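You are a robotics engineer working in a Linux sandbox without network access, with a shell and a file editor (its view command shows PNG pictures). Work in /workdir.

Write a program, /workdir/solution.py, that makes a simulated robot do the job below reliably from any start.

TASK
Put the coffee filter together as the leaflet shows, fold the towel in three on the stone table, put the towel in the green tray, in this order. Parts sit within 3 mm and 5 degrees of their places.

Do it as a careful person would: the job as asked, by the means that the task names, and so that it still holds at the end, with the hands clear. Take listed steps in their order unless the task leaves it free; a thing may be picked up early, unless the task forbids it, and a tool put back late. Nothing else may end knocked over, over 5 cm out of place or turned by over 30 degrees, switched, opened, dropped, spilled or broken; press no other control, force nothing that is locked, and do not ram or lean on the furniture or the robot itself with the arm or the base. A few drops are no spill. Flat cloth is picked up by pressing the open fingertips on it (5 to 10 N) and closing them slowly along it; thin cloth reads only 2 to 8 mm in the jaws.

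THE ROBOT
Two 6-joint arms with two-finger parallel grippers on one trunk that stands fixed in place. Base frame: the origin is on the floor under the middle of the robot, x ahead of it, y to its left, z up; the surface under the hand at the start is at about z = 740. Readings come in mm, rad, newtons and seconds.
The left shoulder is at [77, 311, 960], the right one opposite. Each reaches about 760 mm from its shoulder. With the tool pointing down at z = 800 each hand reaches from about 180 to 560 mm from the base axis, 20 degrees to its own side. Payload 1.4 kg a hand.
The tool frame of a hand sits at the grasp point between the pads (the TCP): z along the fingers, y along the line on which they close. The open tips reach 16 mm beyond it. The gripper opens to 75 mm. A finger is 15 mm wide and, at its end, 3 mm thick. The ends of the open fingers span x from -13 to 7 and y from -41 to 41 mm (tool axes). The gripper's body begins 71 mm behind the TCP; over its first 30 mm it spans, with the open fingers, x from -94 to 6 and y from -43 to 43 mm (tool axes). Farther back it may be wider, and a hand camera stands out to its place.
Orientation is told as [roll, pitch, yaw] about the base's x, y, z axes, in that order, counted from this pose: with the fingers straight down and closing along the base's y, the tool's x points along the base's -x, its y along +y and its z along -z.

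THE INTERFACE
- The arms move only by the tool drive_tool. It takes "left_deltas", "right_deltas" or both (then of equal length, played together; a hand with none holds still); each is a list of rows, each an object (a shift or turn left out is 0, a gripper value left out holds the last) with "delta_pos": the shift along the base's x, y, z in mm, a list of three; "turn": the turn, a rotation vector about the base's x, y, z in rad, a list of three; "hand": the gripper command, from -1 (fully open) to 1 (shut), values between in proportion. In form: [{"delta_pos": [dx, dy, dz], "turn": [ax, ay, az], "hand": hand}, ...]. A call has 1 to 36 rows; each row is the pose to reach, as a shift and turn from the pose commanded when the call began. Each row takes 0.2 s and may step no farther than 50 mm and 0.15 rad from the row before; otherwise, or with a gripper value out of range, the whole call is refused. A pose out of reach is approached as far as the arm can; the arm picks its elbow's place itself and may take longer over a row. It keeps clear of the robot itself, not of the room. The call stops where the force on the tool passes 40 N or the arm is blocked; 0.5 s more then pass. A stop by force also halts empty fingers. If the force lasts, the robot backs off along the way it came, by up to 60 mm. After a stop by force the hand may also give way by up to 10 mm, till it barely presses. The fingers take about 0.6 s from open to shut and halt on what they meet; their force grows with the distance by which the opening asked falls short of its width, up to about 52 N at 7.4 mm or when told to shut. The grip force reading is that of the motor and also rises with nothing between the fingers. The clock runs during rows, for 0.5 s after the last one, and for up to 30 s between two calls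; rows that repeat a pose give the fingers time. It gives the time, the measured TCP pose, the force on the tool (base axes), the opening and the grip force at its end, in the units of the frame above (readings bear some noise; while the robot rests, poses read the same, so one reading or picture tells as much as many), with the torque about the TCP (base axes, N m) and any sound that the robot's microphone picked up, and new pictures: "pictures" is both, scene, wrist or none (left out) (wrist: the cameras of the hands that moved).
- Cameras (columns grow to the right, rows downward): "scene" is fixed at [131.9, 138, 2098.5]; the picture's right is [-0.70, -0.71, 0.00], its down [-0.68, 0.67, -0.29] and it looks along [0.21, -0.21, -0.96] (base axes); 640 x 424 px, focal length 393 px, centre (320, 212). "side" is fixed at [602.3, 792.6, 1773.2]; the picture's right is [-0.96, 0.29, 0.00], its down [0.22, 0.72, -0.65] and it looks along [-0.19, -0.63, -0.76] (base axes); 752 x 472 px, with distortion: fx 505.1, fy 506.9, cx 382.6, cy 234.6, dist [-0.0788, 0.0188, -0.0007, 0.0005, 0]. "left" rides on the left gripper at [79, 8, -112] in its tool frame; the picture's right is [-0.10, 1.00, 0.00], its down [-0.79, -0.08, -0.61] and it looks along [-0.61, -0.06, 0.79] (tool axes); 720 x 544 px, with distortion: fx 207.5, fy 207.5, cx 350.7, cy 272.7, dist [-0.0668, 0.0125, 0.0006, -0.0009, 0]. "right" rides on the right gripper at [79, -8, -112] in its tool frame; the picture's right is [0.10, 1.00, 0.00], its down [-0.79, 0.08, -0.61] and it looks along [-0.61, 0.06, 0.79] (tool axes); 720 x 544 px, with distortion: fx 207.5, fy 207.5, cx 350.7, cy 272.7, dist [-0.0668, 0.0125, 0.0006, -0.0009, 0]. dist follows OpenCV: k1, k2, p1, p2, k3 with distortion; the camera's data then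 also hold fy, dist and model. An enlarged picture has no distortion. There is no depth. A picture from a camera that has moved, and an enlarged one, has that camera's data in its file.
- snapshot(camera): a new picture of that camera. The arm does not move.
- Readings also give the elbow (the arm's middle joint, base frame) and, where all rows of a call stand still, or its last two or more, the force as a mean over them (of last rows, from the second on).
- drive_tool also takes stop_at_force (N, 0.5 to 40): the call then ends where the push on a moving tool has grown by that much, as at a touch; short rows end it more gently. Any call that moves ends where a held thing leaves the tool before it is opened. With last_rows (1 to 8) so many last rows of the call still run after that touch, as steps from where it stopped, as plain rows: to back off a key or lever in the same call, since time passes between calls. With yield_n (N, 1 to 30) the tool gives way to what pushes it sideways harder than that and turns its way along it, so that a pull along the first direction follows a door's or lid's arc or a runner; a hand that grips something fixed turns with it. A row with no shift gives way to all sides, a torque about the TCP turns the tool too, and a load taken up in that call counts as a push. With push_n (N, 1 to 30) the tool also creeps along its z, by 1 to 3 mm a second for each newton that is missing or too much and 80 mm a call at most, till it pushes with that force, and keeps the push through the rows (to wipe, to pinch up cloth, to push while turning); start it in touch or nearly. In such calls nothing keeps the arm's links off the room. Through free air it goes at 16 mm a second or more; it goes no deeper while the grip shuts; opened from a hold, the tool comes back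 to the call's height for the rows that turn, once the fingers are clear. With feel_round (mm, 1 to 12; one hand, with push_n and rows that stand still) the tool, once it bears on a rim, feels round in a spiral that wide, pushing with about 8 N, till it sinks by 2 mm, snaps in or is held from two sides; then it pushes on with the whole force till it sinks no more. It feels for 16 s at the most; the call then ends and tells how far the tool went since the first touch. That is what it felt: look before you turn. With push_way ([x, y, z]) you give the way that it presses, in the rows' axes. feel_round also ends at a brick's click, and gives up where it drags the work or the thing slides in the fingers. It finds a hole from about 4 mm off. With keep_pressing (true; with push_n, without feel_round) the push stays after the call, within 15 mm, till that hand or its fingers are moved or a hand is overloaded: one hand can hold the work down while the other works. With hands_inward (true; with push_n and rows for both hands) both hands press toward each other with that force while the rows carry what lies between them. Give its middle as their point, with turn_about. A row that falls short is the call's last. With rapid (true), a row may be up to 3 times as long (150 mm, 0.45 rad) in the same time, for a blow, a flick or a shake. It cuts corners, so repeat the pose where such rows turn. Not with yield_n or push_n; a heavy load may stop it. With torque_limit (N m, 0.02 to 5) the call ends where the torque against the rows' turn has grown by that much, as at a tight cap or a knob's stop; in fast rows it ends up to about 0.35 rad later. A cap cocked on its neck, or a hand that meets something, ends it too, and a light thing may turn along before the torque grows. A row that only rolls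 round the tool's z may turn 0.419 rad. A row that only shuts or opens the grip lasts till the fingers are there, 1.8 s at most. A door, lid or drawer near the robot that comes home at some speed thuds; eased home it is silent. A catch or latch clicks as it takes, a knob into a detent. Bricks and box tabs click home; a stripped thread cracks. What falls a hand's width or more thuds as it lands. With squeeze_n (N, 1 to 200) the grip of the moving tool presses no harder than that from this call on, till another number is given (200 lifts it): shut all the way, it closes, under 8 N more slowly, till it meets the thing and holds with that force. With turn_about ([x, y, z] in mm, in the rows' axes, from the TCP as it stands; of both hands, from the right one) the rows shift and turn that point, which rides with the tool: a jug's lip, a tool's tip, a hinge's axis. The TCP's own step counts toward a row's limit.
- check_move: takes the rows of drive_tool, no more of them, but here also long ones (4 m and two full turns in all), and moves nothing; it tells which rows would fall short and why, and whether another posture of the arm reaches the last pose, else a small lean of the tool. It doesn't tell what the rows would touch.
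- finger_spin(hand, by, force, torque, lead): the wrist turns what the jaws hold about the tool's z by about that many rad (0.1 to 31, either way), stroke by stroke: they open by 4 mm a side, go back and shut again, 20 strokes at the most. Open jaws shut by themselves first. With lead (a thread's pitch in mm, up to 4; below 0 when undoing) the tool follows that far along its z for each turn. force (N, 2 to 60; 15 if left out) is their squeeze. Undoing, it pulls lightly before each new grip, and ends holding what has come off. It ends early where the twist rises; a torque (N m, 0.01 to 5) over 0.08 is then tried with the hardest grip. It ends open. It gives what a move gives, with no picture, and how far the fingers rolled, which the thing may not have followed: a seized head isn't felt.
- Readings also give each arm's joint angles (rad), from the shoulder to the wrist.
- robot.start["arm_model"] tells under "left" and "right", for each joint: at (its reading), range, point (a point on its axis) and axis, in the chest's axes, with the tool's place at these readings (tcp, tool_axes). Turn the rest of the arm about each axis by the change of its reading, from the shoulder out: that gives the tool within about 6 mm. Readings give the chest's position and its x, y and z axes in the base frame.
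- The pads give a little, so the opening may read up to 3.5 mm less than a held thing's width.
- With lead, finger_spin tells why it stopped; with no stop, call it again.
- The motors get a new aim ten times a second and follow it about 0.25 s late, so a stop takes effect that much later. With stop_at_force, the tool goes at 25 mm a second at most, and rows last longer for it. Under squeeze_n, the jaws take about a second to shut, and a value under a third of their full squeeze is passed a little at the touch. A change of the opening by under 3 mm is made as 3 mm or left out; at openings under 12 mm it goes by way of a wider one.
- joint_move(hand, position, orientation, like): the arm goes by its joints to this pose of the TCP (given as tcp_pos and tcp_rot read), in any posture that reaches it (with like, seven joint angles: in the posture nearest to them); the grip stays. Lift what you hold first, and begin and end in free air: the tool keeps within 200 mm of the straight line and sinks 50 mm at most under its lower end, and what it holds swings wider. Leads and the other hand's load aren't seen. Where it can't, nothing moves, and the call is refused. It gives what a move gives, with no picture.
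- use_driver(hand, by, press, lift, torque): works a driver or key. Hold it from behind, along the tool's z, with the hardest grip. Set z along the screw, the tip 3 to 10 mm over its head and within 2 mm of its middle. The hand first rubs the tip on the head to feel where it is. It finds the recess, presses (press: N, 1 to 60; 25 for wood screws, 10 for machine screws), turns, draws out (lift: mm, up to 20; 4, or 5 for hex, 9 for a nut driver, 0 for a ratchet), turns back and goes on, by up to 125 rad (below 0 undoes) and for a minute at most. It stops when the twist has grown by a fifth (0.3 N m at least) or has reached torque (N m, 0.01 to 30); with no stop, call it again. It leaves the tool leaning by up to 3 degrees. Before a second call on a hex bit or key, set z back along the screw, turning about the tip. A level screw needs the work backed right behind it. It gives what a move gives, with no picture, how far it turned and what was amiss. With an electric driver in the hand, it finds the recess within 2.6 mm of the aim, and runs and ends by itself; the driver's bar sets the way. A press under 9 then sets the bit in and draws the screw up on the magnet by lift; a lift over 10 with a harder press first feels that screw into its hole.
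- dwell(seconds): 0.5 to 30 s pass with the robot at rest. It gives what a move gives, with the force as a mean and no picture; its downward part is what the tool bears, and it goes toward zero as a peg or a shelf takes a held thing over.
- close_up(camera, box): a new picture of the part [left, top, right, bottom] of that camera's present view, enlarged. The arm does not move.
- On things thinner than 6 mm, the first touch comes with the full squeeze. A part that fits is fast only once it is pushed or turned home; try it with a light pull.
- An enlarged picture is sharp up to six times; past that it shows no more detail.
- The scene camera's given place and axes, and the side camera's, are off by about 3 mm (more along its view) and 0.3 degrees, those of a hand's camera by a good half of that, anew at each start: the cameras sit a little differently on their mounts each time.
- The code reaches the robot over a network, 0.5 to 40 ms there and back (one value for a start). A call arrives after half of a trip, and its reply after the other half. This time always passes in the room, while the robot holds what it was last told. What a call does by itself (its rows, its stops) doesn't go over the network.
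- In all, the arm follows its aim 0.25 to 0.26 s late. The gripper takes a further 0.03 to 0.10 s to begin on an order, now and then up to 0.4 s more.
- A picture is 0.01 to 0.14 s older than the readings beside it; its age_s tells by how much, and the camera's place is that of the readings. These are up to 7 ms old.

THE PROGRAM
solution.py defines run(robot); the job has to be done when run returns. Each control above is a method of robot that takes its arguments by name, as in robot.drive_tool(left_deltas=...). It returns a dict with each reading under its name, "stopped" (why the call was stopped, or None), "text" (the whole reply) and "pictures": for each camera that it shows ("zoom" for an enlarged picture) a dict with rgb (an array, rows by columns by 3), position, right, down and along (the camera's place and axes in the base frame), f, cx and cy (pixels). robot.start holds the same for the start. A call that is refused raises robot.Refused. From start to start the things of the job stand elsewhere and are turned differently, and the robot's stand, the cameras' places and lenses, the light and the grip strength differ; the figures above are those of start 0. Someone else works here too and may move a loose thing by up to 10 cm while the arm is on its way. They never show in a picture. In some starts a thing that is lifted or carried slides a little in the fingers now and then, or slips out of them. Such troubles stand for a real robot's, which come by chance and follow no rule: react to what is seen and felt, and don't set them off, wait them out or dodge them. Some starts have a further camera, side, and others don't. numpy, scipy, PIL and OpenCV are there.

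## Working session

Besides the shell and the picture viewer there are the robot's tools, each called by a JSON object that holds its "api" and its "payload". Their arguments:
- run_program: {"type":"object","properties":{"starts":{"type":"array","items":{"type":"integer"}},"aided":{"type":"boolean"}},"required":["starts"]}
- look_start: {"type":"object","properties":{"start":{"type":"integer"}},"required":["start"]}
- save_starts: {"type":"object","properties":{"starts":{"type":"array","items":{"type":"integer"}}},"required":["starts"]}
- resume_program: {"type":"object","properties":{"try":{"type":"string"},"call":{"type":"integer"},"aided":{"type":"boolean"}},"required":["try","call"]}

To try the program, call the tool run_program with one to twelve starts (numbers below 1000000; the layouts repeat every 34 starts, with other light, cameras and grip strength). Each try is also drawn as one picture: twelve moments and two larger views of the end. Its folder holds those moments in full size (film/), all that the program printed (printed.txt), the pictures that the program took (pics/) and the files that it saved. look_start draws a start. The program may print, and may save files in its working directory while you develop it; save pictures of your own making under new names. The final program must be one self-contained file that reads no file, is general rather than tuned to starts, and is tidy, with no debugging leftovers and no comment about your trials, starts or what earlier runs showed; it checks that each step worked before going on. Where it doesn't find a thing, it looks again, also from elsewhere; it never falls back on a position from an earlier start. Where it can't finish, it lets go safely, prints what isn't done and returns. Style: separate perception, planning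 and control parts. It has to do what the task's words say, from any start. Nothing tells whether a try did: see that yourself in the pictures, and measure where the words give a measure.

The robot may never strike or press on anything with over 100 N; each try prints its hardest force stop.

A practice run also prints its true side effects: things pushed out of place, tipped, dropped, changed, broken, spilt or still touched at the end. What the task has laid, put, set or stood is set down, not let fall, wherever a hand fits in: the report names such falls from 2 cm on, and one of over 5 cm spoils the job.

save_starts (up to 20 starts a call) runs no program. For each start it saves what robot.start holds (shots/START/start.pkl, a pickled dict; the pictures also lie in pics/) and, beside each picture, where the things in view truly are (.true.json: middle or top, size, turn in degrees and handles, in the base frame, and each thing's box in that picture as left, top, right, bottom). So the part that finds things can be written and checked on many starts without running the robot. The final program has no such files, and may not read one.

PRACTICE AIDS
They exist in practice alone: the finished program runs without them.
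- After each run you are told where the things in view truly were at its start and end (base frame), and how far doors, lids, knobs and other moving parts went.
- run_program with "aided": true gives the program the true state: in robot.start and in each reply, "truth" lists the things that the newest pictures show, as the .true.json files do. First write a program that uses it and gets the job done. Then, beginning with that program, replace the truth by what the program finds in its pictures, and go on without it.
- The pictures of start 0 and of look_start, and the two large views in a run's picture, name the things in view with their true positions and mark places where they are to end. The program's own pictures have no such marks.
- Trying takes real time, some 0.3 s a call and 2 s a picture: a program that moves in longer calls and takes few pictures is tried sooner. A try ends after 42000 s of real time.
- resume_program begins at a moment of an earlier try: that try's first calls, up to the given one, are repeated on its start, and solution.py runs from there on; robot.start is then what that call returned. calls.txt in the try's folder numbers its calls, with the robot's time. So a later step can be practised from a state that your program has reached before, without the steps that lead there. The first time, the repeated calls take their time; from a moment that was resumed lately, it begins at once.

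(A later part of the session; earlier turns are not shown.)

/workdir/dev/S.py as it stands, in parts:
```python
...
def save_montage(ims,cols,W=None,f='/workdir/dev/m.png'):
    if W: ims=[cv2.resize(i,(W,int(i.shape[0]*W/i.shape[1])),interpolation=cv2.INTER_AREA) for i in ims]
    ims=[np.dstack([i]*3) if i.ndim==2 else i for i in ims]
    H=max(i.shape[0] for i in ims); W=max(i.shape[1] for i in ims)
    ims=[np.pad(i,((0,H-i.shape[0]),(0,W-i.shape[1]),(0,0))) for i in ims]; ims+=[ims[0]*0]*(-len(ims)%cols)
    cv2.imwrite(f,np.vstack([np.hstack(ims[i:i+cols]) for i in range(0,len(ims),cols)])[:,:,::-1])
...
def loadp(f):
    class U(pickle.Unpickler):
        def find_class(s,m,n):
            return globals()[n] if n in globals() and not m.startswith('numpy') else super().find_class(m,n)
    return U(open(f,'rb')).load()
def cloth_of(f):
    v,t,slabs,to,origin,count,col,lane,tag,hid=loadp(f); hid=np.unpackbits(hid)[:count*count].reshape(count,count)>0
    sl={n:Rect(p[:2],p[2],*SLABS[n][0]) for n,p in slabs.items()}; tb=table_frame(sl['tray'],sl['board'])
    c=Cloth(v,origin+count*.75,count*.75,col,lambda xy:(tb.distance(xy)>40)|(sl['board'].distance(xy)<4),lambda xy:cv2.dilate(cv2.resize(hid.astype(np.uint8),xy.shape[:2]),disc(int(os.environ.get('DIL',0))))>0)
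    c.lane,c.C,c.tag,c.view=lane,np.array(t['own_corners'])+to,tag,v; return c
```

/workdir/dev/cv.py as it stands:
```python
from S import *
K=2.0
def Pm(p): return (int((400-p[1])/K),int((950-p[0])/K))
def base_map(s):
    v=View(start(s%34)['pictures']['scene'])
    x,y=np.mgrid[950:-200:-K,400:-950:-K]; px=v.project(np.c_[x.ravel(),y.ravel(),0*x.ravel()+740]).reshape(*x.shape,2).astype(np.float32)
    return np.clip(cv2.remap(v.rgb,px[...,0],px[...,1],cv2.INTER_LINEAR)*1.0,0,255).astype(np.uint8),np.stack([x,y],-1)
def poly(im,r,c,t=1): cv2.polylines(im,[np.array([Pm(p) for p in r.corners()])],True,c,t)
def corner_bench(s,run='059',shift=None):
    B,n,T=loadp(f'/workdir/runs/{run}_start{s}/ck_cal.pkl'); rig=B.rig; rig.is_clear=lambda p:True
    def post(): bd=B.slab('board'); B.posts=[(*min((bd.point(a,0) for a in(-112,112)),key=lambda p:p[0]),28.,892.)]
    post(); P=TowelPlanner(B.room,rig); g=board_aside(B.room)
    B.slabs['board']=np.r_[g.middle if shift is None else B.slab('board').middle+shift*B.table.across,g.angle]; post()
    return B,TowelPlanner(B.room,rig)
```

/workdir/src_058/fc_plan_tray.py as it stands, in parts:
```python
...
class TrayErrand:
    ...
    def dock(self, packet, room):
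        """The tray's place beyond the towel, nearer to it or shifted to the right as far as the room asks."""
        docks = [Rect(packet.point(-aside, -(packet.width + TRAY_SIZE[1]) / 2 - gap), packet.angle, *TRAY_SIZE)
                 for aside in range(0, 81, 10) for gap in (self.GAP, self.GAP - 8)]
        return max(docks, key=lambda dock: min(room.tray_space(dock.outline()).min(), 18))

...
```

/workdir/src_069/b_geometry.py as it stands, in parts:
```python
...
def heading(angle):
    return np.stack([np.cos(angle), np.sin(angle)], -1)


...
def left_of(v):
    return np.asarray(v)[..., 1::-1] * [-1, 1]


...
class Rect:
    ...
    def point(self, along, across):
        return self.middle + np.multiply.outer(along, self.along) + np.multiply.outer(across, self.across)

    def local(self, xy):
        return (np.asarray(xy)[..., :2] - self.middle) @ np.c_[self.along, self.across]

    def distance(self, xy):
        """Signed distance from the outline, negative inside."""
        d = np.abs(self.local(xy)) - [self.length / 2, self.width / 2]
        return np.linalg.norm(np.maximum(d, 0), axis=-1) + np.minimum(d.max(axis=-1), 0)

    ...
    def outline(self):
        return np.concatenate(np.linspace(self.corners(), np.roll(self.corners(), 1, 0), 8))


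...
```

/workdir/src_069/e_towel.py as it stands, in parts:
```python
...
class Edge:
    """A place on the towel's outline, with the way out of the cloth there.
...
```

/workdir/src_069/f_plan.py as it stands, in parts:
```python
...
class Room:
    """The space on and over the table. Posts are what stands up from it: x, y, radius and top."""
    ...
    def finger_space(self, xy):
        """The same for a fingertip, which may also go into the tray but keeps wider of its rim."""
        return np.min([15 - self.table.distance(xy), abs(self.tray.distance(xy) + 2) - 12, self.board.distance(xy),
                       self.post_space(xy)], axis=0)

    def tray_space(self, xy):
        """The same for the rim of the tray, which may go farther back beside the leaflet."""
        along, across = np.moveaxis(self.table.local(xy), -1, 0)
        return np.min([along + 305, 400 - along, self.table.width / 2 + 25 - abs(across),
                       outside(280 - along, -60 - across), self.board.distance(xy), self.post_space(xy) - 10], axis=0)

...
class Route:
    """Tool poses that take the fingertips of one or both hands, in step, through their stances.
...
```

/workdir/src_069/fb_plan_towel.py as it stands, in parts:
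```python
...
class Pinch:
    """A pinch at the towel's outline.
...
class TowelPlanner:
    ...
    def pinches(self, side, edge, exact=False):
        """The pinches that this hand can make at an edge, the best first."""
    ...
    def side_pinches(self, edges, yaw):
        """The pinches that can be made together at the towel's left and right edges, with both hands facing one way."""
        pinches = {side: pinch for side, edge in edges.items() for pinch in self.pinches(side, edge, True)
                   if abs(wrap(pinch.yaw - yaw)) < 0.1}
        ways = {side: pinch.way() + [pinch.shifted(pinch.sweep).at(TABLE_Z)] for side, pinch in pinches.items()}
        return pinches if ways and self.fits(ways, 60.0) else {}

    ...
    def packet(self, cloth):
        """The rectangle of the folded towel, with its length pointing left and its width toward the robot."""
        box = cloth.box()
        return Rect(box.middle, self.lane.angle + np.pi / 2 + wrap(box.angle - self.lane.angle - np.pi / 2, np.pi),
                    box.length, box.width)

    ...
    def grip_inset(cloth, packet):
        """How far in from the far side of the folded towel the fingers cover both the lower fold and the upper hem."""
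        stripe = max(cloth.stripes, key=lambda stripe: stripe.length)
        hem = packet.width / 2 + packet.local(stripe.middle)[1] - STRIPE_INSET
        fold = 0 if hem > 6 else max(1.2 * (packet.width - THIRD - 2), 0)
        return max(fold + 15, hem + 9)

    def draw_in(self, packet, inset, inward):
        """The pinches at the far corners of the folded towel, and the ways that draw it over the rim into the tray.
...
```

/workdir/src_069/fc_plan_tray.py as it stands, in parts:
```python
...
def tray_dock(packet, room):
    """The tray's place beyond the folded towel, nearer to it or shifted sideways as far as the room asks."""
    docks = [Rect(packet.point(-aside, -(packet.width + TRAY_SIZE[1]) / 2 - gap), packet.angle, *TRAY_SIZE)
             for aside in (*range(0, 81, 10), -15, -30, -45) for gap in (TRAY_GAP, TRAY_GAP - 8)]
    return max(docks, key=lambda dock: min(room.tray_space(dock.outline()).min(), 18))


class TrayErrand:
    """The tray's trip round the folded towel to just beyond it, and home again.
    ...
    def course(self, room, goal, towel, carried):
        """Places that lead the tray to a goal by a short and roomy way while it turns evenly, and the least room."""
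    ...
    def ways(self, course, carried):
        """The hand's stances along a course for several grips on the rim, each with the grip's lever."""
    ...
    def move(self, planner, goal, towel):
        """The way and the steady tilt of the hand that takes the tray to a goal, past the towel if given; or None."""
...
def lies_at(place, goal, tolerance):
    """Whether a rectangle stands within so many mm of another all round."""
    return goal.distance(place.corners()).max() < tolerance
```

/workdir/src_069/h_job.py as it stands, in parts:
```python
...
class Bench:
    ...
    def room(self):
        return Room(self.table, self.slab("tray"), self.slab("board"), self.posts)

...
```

```bash
cd /workdir/dev; cat > t96.py <<'EOF'
from cv import *
ims=[]
for s,ck,l in ((286,717,720),(406,607,610),(406,832,835),(304,575,578)):
    J,n,T=loadp(f'/workdir/runs/069_start{s}/ck_f_{ck}.pkl'); J.rig.is_clear=lambda p:True; c=cloth_of(f'/workdir/runs/069_start{s}/look_{l}.pkl')
    P=J.planner; P.room=room=J.bench.room; pk=P.packet(c); dock=tray_dock(pk,room); E=TrayErrand(J.home,P.lane,room.table)
    print(s,'packet',P.lane.local(pk.middle),pk.angle-P.lane.angle-np.pi/2,'dock',pk.local(dock.middle),room.tray_space(dock.outline()).min(),'lies',lies_at(room.tray,dock,22))
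    im=base_map(s)[0]; poly(im,room.table,(255,255,0)); poly(im,room.board,(255,0,0),2); poly(im,pk,(255,0,255),2); poly(im,dock,(0,255,0),2)
    for carried in (False,True):
        co,sp=E.course(room,dock,pk,carried); print('  course',carried,sp,[Route(room,P.arms,{'right':w},np.inf).lack for _,w in E.ways(co,carried)])
        if carried:
            for r in co: poly(im,r,(0,255,255))
    print('  move',E.move(P,dock,pk) is not None)
    P.room=Room(room.table,dock,room.board,room.posts); ins=P.grip_inset(c,pk); print('  draw',ins,list(P.draw_in(pk,ins,0)[0]))
    for side,arm in P.arms.items():
        e=Edge(pk.point(arm.sign*pk.length/2,ins-pk.width/2),arm.sign*pk.along,layers=3); p=Pinch(e,pk.angle-np.pi/2); f=p.xy + np.outer([-1, 1], left_of(heading(p.yaw))) * (p.width / 2 + 5)
        print('   ',side,e.point,len(P.pinches(side,e,True)),list(P.side_pinches({side:e},pk.angle-np.pi/2)),P.room.finger_space(f),room.table.distance(f))
    ims.append(im)
save_montage(ims,2,700)
EOF
python3 t96.py
```

```text
286 packet [-158.     13.67] -0.09625052849759497 dock [ -60.   -179.06] -30.990027876098054 lies False
  course False -29.847461106363568 [228.84942497477732, 201.01019154132985, 190.47784874797617, 197.62552885518346, 135.81994996542244, 133.6669001586788, 133.12351814270357]
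  course True 25.384671697310356 [134.34659181920597, 120.51875983800613, 92.35837325835291, 64.19798667869975, 36.037600099046585, 7.877213519393365, 0.0]
  move True
  draw 22.782810962900697 ['left', 'right']
    left [286.42  13.87] 2 ['left'] [32.78  7.75] [-52.28   7.25]
    right [ 450.47 -223.99] 1 ['right'] [32.78 32.78] [-194.8  -245.68]
406 packet [-215.02   12.86] 0.0947436617157269 dock [ -40.   -187.51] 18.572469252791677 lies True
  course False 18.572469252791677 [103.0, 3.0, 0.0, 0.0, 0.0, 0.0, 0.0]
  course True 33.54950330046563 [103.0, 103.0, 0.0, 0.0, 0.0, 0.0, 0.0]
  move True
  draw 27.435559082031244 ['right']
    left [270.47 -94.35] 0 [] [ 23.13 -36.72] [-8.13 51.72]
    right [ 483.   -302.95] 1 ['right'] [45.44 45.44] [-228.71 -211.43]
406 packet [-162.5   -28.27] 0.16941050946119685 dock [ -40.   -178.17] -21.679339896656522 lies False
  course False -22.308139638079638 [103.0, 103.0, 103.0, 103.0, 103.0, 135.23142634680002, 150.65195688006233]
  course True 24.9948060930347 [103.0, 103.0, 103.0, 0.0, 0.0, 0.0, 0.0]
  move True
  draw 19.111633406939788 ['right']
    left [331.   -92.05] 0 [] [29.11  1.78] [-46.15  13.22]
    right [ 560.16 -285.61] 1 ['right'] [29.11 29.11] [-190.67 -249.96]
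304 packet [-207.49  -59.2 ] -0.09876568441009281 dock [  -0.   -177.69] 23.448657224621897 lies False
  course False -25.148191261806204 [103.0, 103.0, 103.0, 103.0, 155.20652291041426, 182.73235724829658, 113.81840605552544]
  course True 32.603483498335436 [97.95835744835387, 66.05199516247733, 32.701634447134154, 0.0, 0.0, 0.0, 0.0]
  move True
  draw 22.744349366095015 ['left', 'right']
    left [ 355.09 -134.84] 2 ['left'] [32.74 32.74] [-94.05 -34.53]
    right [ 517.91 -372.22] 1 ['right'] [32.74 32.74] [-154.1  -213.62]
```

View /workdir/dev/m.png

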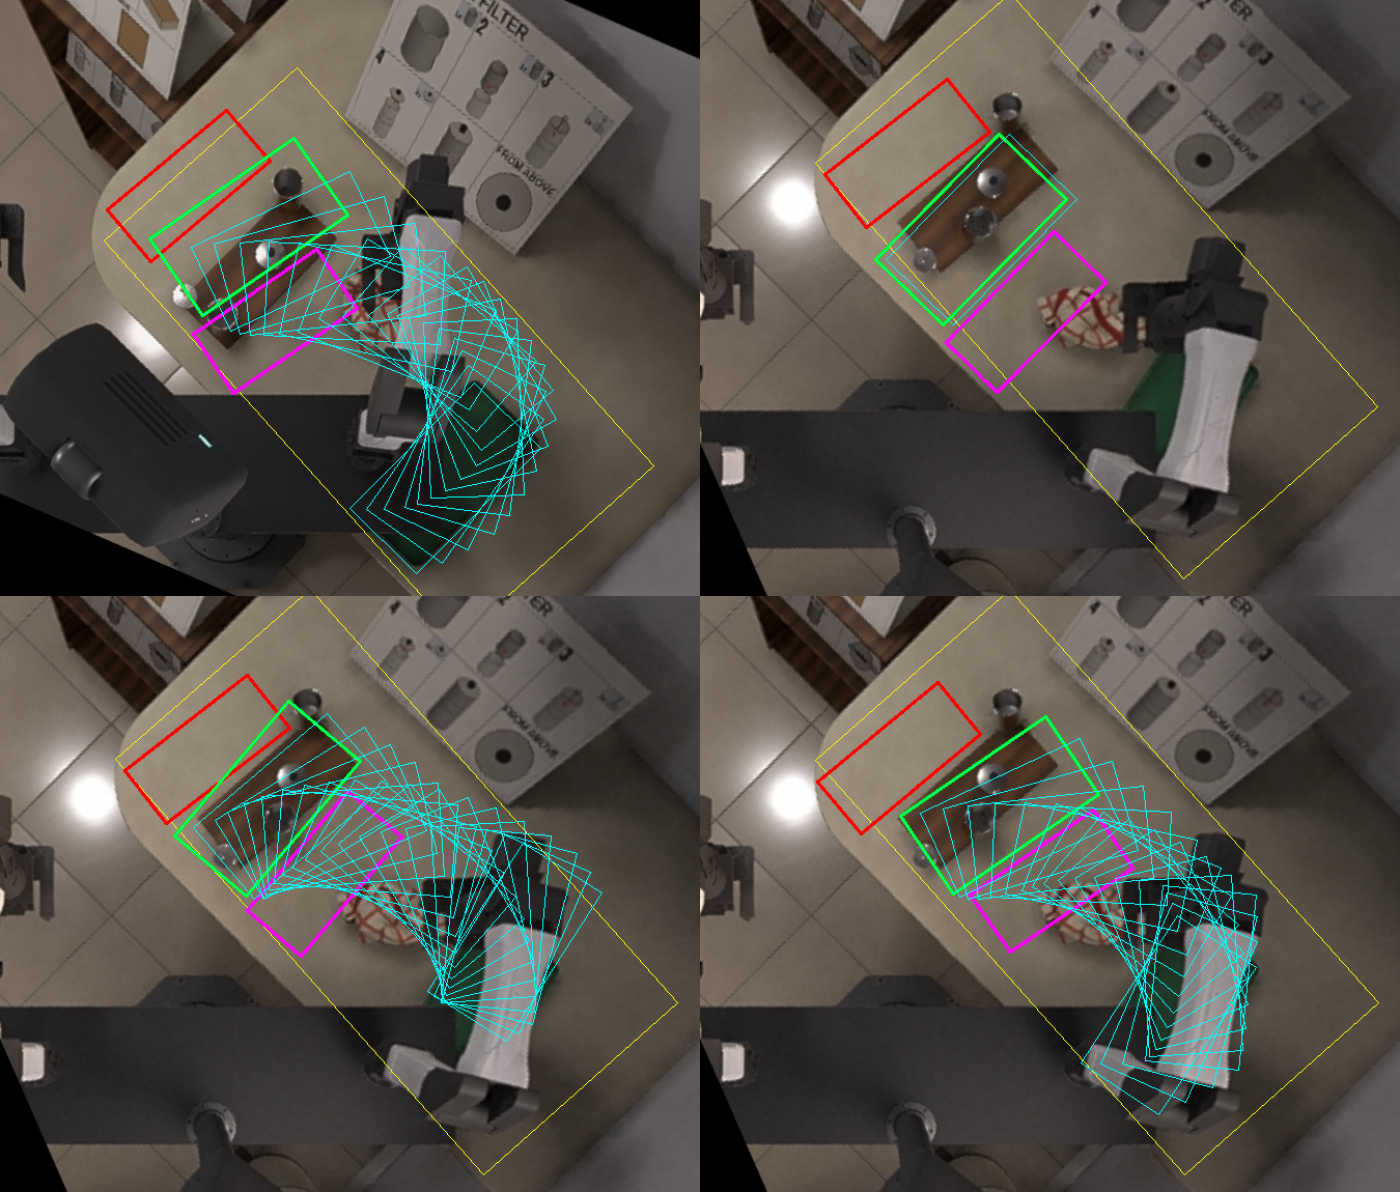

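```bash
cd /workdir; ls; wc -l src/*.py; ls runs | tail -14
```

```text
__pycache__
dev
notes
pics
runs
shots
solution.py
src
src_032
src_039
src_044
src_045
src_046
src_049
src_052
src_057
src_058
src_064
src_069
start0
    23 src/a_head.py
   282 src/b_geometry.py
   172 src/d_room.py
   170 src/dd_parts.py
   264 src/e_towel.py
   167 src/f_plan.py
   189 src/fa_plan_filter.py
   337 src/fb_plan_towel.py
   121 src/fc_plan_tray.py
   286 src/g_control.py
   122 src/h_job.py
   140 src/k_cloth.py
   440 src/l_filter_job.py
   366 src/m_towel_job.py
    27 src/n_run.py
  3106 total
068_start269
068_start270
069_start184
069_start218
069_start252
069_start276
069_start277
069_start279
069_start281
069_start286
069_start304
069_start338
069_start372
069_start406
```

```bash
cd /workdir; cat src/h_job.py; cat src/d_room.py
```

```text
# ======================================================================== the job: common steps

SAFE_Z = TRAVEL_Z + FINGERTIP[2]


class Bench:
    """The rig and what is known of the table."""

    def __init__(self, rig):
        self.rig = rig
        self.table, self.slabs, self.posts, self.table_colours = None, {}, [], {}

    @property
    def room(self):
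        return Room(self.table, self.slab("tray"), self.slab("board"), self.posts)

    def slab(self, name):
        return Rect(self.slabs[name][:2], self.slabs[name][2], *SLABS[name][0])

    def find_again(self, view):
        """Follow the tray and the board, with what stands on it, in a picture; tells whether one has moved."""
        room, moved = self.room, False
        for name in SLABS:
            place = find_slab(view, name, self.slabs[name])
            if place is not None and not lies_at(Rect(place[:2], place[2], *SLABS[name][0]), self.slab(name), 5):
                place[2] = self.slabs[name][2] + wrap(place[2] - self.slabs[name][2], np.pi)
                self.slabs[name], moved = place, True
        self.posts = room.with_board(self.slab("board")).posts
        return moved

    def rest_pose(self, side):
        arm = self.rig.arms[side]
        return at(arm.kinematics.base + [115, 30 * arm.sign], 1030), attitude(0.0, -0.35, 0.0)

    def way_up(self, side):
        """A pose straight above the hand, clear of all that stands on the table."""
        arm = self.rig.arms[side]
        position, axes = arm.aim
        if position[2] >= SAFE_Z:
            return position, axes
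        return np.array([max(position[0], 270.0), position[1], SAFE_Z]), axes

    def park(self, sides=SIDES):
        """Draw the hands back over the platform, out of the scene camera's view of the table."""
        for turn in range(6):
            away = [side for side in sides if norm(self.rig.arms[side].aim[0] - self.rest_pose(side)[0]) > 20]
            if not away or self.rig.move_all({side: [self.way_up(side), self.rest_pose(side)] for side in away}, 46.0):
                return
            self.part_hands(sideways=turn % 3 < 2)

    def part_hands(self, sideways):
        """Move each hand away from the other arm, or from the other hand, as far as it has room."""
        for arm, other in itertools.permutations(self.rig.arms.values()):
            position, axes = arm.pose
            across = arm.sign * left_of(heading(other.kinematics.bearing(other.pose[0])))
            way = at(35 * (across if sideways else unit((position - other.pose[0])[:2])), 0 if sideways else 8)
            if self.table is None or self.room.ball_space(arm, arm_balls(arm, position + way, axes)) > 5:
                self.rig.shift(arm.side, way)

    def survey_poses(self, side):
        """Varied hand poses from which the camera sees the tray and the board."""
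        arm = self.rig.arms[side]
        middle = np.mean([place[:2] for place in self.slabs.values()], axis=0)
        bearing = np.clip(arm.kinematics.bearing(middle), -0.85, 0.85)
        poses = []
        for swing, reach, z, tilt, turn in ((0.0, 290, 960, 0.05, 0.35), (-0.45, 330, 885, 0.0, -0.3),
                                            (-0.4, 420, 900, 0.0, 0.6), (-0.15, 510, 930, 0.4, 0.9),
                                            (0.1, 490, 940, 0.35, -0.1), (0.15, 400, 885, -0.1, -0.4),
                                            (0.1, 340, 900, 0.0, 0.8)):
            direction = bearing - arm.sign * swing
            position = at(arm.kinematics.base + reach * heading(direction), z)
            position[0] = max(position[0], 280.0)
            yaw = direction + arm.sign * turn
            tilt = max(tilt, arm.least_tilt(position, yaw, margin=0.15))
            if tilt < 1.0:
                poses.append((position, attitude(0.0, -tilt, yaw)))
        return poses

    def find_slabs(self, scene):
        """Where the tray and the board roughly are: in a scene picture, or else as the hands see them."""
        self.slabs = {name: find_slab(scene, name) for name in SLABS}
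        for side, arm in self.rig.arms.items():
            lost = [name for name in SLABS if self.slabs[name] is None]
            if lost:
                self.rig.move(side, at(arm.kinematics.base + [300, 0], 1080), attitude(0.0, -0.4, 0.0), step=46.0)
                view = self.rig.picture(side)
                self.slabs.update({name: find_slab(view, name) for name in lost})
                self.park([side])
        if any(place is None for place in self.slabs.values()):
            raise Failure("the tray or the board is not to be seen")

    def hand_shots(self, side):
        """Pictures from a hand's camera, each with the side, the joint readings and the friction's lean."""
        arm, shots = self.rig.arms[side], []
        for pose in self.survey_poses(side):
            self.rig.move(side, *pose, step=46.0)
            shots.append((self.rig.raw_picture(side), side, arm.joints, arm.lean))
        self.table_colours[side] = np.median([table_colour(shot[0]) for shot in shots], axis=0)
        self.park([side])
        return shots

    def calibrate(self):
        """Find the tray and the board, and with them the errors of the arms and the scene camera."""
        rig = self.rig
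        self.park()
        for _ in range(3):
            scene = rig.raw_picture("scene")
            self.table_colours["scene"] = table_colour(scene)
            self.find_slabs(scene)
            errors, rig.scene_error, self.slabs, misfit = calibrate(
                {side: arm.kinematics for side, arm in rig.arms.items()}, [scene],
                self.hand_shots("left") + self.hand_shots("right"), self.slabs)
            if all(len(gaps) > 30 and np.median(gaps) < 1.5 for gaps in misfit.values()):
                break
        else:
            raise Failure("the cameras do not agree on where things are")
        for side, arm in rig.arms.items():
            arm.errors = errors[side]
            arm.aim = arm.pose
        self.table = table_frame(self.slab("tray"), self.slab("board"))


# ======================================================================== perception: the room

def soft(x):
    """0 below -0.5, 1 above 0.5 and a ramp between."""
    return np.clip(x + 0.5, 0, 1)


def disc(radius):
    return cv2.getStructuringElement(cv2.MORPH_ELLIPSE, (2 * int(radius) + 1,) * 2)


def mean_under(image, mask):
    """For each pixel, the mean of an image under a mask centred on it."""
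    return cv2.filter2D(image, -1, (mask / mask.sum()).astype(np.float32), borderType=cv2.BORDER_CONSTANT)


def blobs(mask):
    """The connected parts of a mask, the largest first."""
    count, labels, stats, _ = cv2.connectedComponentsWithStats(mask.astype(np.uint8))
    return [labels == i for i in sorted(range(1, count), key=lambda i: -stats[i, cv2.CC_STAT_AREA])[:12]]


def table_colour(view):
    """The colour of the bare table in a picture: that of the brighter half of the work area."""
    grid = Grid((430, -100), 260, 12)
    pixels = grid.pixels(view, TABLE_Z)
    colours = sample(cv2.GaussianBlur(view.rgb, (0, 0), 1.5), pixels)[pixels[..., 0] >= 0].astype(float) + 1
    if len(colours) < 20:
        colours = view.rgb[::8, ::8].reshape(-1, 3).astype(float) + 1
    return np.median(colours[colours[:, 1] >= np.median(colours[:, 1])], axis=0)


class Colours:
    """What each pixel looks like, judged against the table's colour."""

    def __init__(self, view, table=None, blur=0.8):
        table = table_colour(view) if table is None else table
        self.relative = cv2.GaussianBlur(view.rgb.astype(np.float32), (0, 0), blur) / table.astype(np.float32)
        log = np.log(self.relative + 0.03)
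        self.red, self.blue, self.light = log[..., 0] - log[..., 1], log[..., 2] - log[..., 1], log[..., 1]
        self.table = (soft((0.10 - abs(self.red)) / 0.08) * soft((0.13 - abs(self.blue)) / 0.08)
                      * soft((self.light + 0.8) / 0.3))
        self.tray = soft((-self.red - 0.25) / 0.4)
        self.board = soft((self.red - 0.12) / 0.16) * soft((-self.light - 0.15) / 0.3)


SLABS = {"tray": (TRAY_SIZE, TRAY_RIM_Z, 25.0), "board": (BOARD_SIZE, BOARD_Z, 8.0)}


def slab_outline(name, place, eye):
    """Points on the straight edges that bound the tray or the board as seen from eye.

    Gives them in the slab's own frame, with the edges' outward normals.
    """
    (length, width), top, corner = SLABS[name]
    eye = Rect(place[:2], place[2], length, width).local(eye)
    points, normals = [], []
    for normal, reach, span in (((1, 0), length, width), ((-1, 0), length, width),
                                ((0, 1), width, length), ((0, -1), width, length)):
        normal = np.array(normal, float)
        z = TABLE_Z + 0.5 if eye @ normal > reach / 2 else top - 0.5
        for s in np.arange(corner - span / 2, span / 2 - corner, 8.0):
            points.append(at(normal * reach / 2 + left_of(normal) * s, z))
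            normals.append(at(normal, 0))
    return np.array(points), np.array(normals)


def placed(points, place):
    return points @ rotation([0, 0, place[2]]).T + at(place, 0)


def match_outline(view, colours, name, place, search):
    """Where a slab's edges show near their expected places: own points, pixels, pixel normals."""
    own, normals = slab_outline(name, place, view.position)
    points = placed(own, place)
    seen = view.sees(points, 6) & (abs(np.linalg.norm(view.project(points) - view.centre, axis=1))
                                   < 1.7 * view.focal[0])
    own, normals, points = own[seen], normals[seen], points[seen]
    if not len(own):
        return own, np.zeros((0, 2)), np.zeros((0, 2))
    pixels = view.project(points)
    along = view.project(placed(own + np.cross(UP, normals), place)) - pixels
    across = np.c_[-along[:, 1], along[:, 0]] / np.linalg.norm(along, axis=1, keepdims=True)
    across *= np.sign(np.sum((view.project(placed(own + normals, place)) - pixels) * across, 1))[:, None]
    span, offsets = 10, np.arange(-search - 5, search + 5.1, 0.5)
    lines = pixels[:, None] + across[:, None] * offsets[None, :, None]
    slab = np.cumsum(sample(getattr(colours, name), lines), 1) / span
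    table = np.cumsum(sample(colours.table, lines), 1) / span
    score = ((2 * slab[:, span:-span] - slab[:, :-2 * span] - slab[:, 2 * span:])
             * (table[:, 2 * span:] - table[:, span:-span] > 0.25))
    good, best = score.max(1) > 0.4, score.argmax(1) + span
    tint = sample(colours.relative[..., 0] - colours.relative[..., 1], lines) * (1 if name == "board" else -1)
    near = best[:, None] + np.arange(-5, 6)
    drop = np.maximum(-np.take_along_axis(np.diff(tint, axis=1), near, 1), 0) ** 2 + 1e-9
    shift = np.sum(drop * (offsets[near] + 0.25), 1) / drop.sum(1)
    return own[good], (pixels + across * shift[:, None])[good], across[good]


def outline_error(view, place, match):
    own, pixels, across = match
    return np.sum((view.project(placed(own, place)) - pixels) * across, 1)


def fitted_slab(view, colours, name, place):
    """How many points of a slab's outline bear out its place, and that place, fitted from a rough one."""
    for search in (8, 4, 3):
        match = match_outline(view, colours, name, place, search)
        if len(match[0]) < 20:
            return 0, place
        place = fit(lambda x: outline_error(view, x, match), place, place, [10, 10, 0.1], 1.0)
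    return np.sum(abs(outline_error(view, place, match)) < 1), place


def find_slab(view, name, expected=None):
    """The place (x, y, direction) of the tray or the board in a picture, or None."""
    (length, width), top, _ = SLABS[name]
    colours, grid = Colours(view), Grid((430, -100), 560, 5)
    pixels = grid.pixels(view, top)
    slab, table = sample(getattr(colours, name), pixels), sample(colours.table, pixels)
    reach = int(length / 2 + 50) // grid.step
    local = np.stack(np.meshgrid(*[np.arange(-reach, reach + 1)] * 2), -1)[..., ::-1] * grid.step
    best, rough = 0.45, None
    for angle in np.radians(np.arange(-90, 90, 4)):
        distance = Rect((0, 0), angle, length, width).distance(local)
        left = local @ left_of(heading(angle)) > 0
        score = mean_under(slab - 0.5 * table, distance < 0) + np.minimum(
            *(mean_under(0.5 * table - slab, (abs(distance - 17) < 13) & half) for half in (left, ~left)))
        _, value, _, cell = cv2.minMaxLoc(score)
        if value > best:
            best, rough = value, np.r_[grid.world(cell), angle]
    fits = [fitted_slab(view, colours, name, guess) for guess in (expected, rough) if guess is not None]
    support, place = max(fits, key=by_worth, default=(0, None))
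    return place if support >= 15 else None


def calibrate(kinematics, scene_views, hand_shots, places):
    """Both arms' errors and the scene camera's error, from views of the tray and the board.

    hand_shots are (view, side, joint readings, lean); places are the slabs' rough places.
    Also gives the slabs' places and the misfit of each camera's edge points.
    """
    names = list(places)
    cameras = ["scene"] * len(scene_views) + [side for _, side, _, _ in hand_shots]
    colours = [Colours(view) for view in scene_views + [shot[0] for shot in hand_shots]]
    mean = np.r_[ArmErrors.MEAN, ArmErrors.MEAN, np.zeros(9), np.concatenate([places[name] for name in names])]
    spread = np.r_[ArmErrors.SPREAD, ArmErrors.SPREAD, 3, 3, 5, [0.005] * 3, [0.5] * 3, [30, 30, 0.1] * len(names)]

    def unpack(x):
        arms = {side: ArmErrors(kinematics[side], x[8 * i:8 * i + 8]) for i, side in enumerate(SIDES)}
        views = ([correct_scene(view, x[16:22]) for view in scene_views]
                 + [arms[side].correct(view, q, lean) for view, side, q, lean in hand_shots])
        return arms, views, dict(zip(names, x[25:].reshape(-1, 3)))

    def errors(x):
        _, views, slabs = unpack(x)
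        edge_bias = dict(zip(SIDES + ("scene",), x[22:25]))
        return [np.concatenate([outline_error(view, slabs[name], match[name]) for name in names]) - edge_bias[camera]
                for view, match, camera in zip(views, matches, cameras)]

    x = mean
    for search, scale in ((40, 16.0), (25, 8.0), (12, 4.0), (6, 2.5), (4, 2.0)):
        _, views, slabs = unpack(x)
        matches = [{name: match_outline(view, tint, name, slabs[name], 5 if camera == "scene" else search)
                    for name in names} for view, tint, camera in zip(views, colours, cameras)]
        weights = [3.0 if camera == "scene" else 1.0 for camera in cameras]
        x = fit(lambda x: np.concatenate([w * e for w, e in zip(weights, errors(x))]), x, mean, spread / 2, scale, 3)
    misfit = {camera: np.abs(np.concatenate([e for e, c in zip(errors(x), cameras) if c == camera]))
              for camera in set(cameras)}
    arms, _, slabs = unpack(x)
    return arms, x[16:22], slabs, misfit
```

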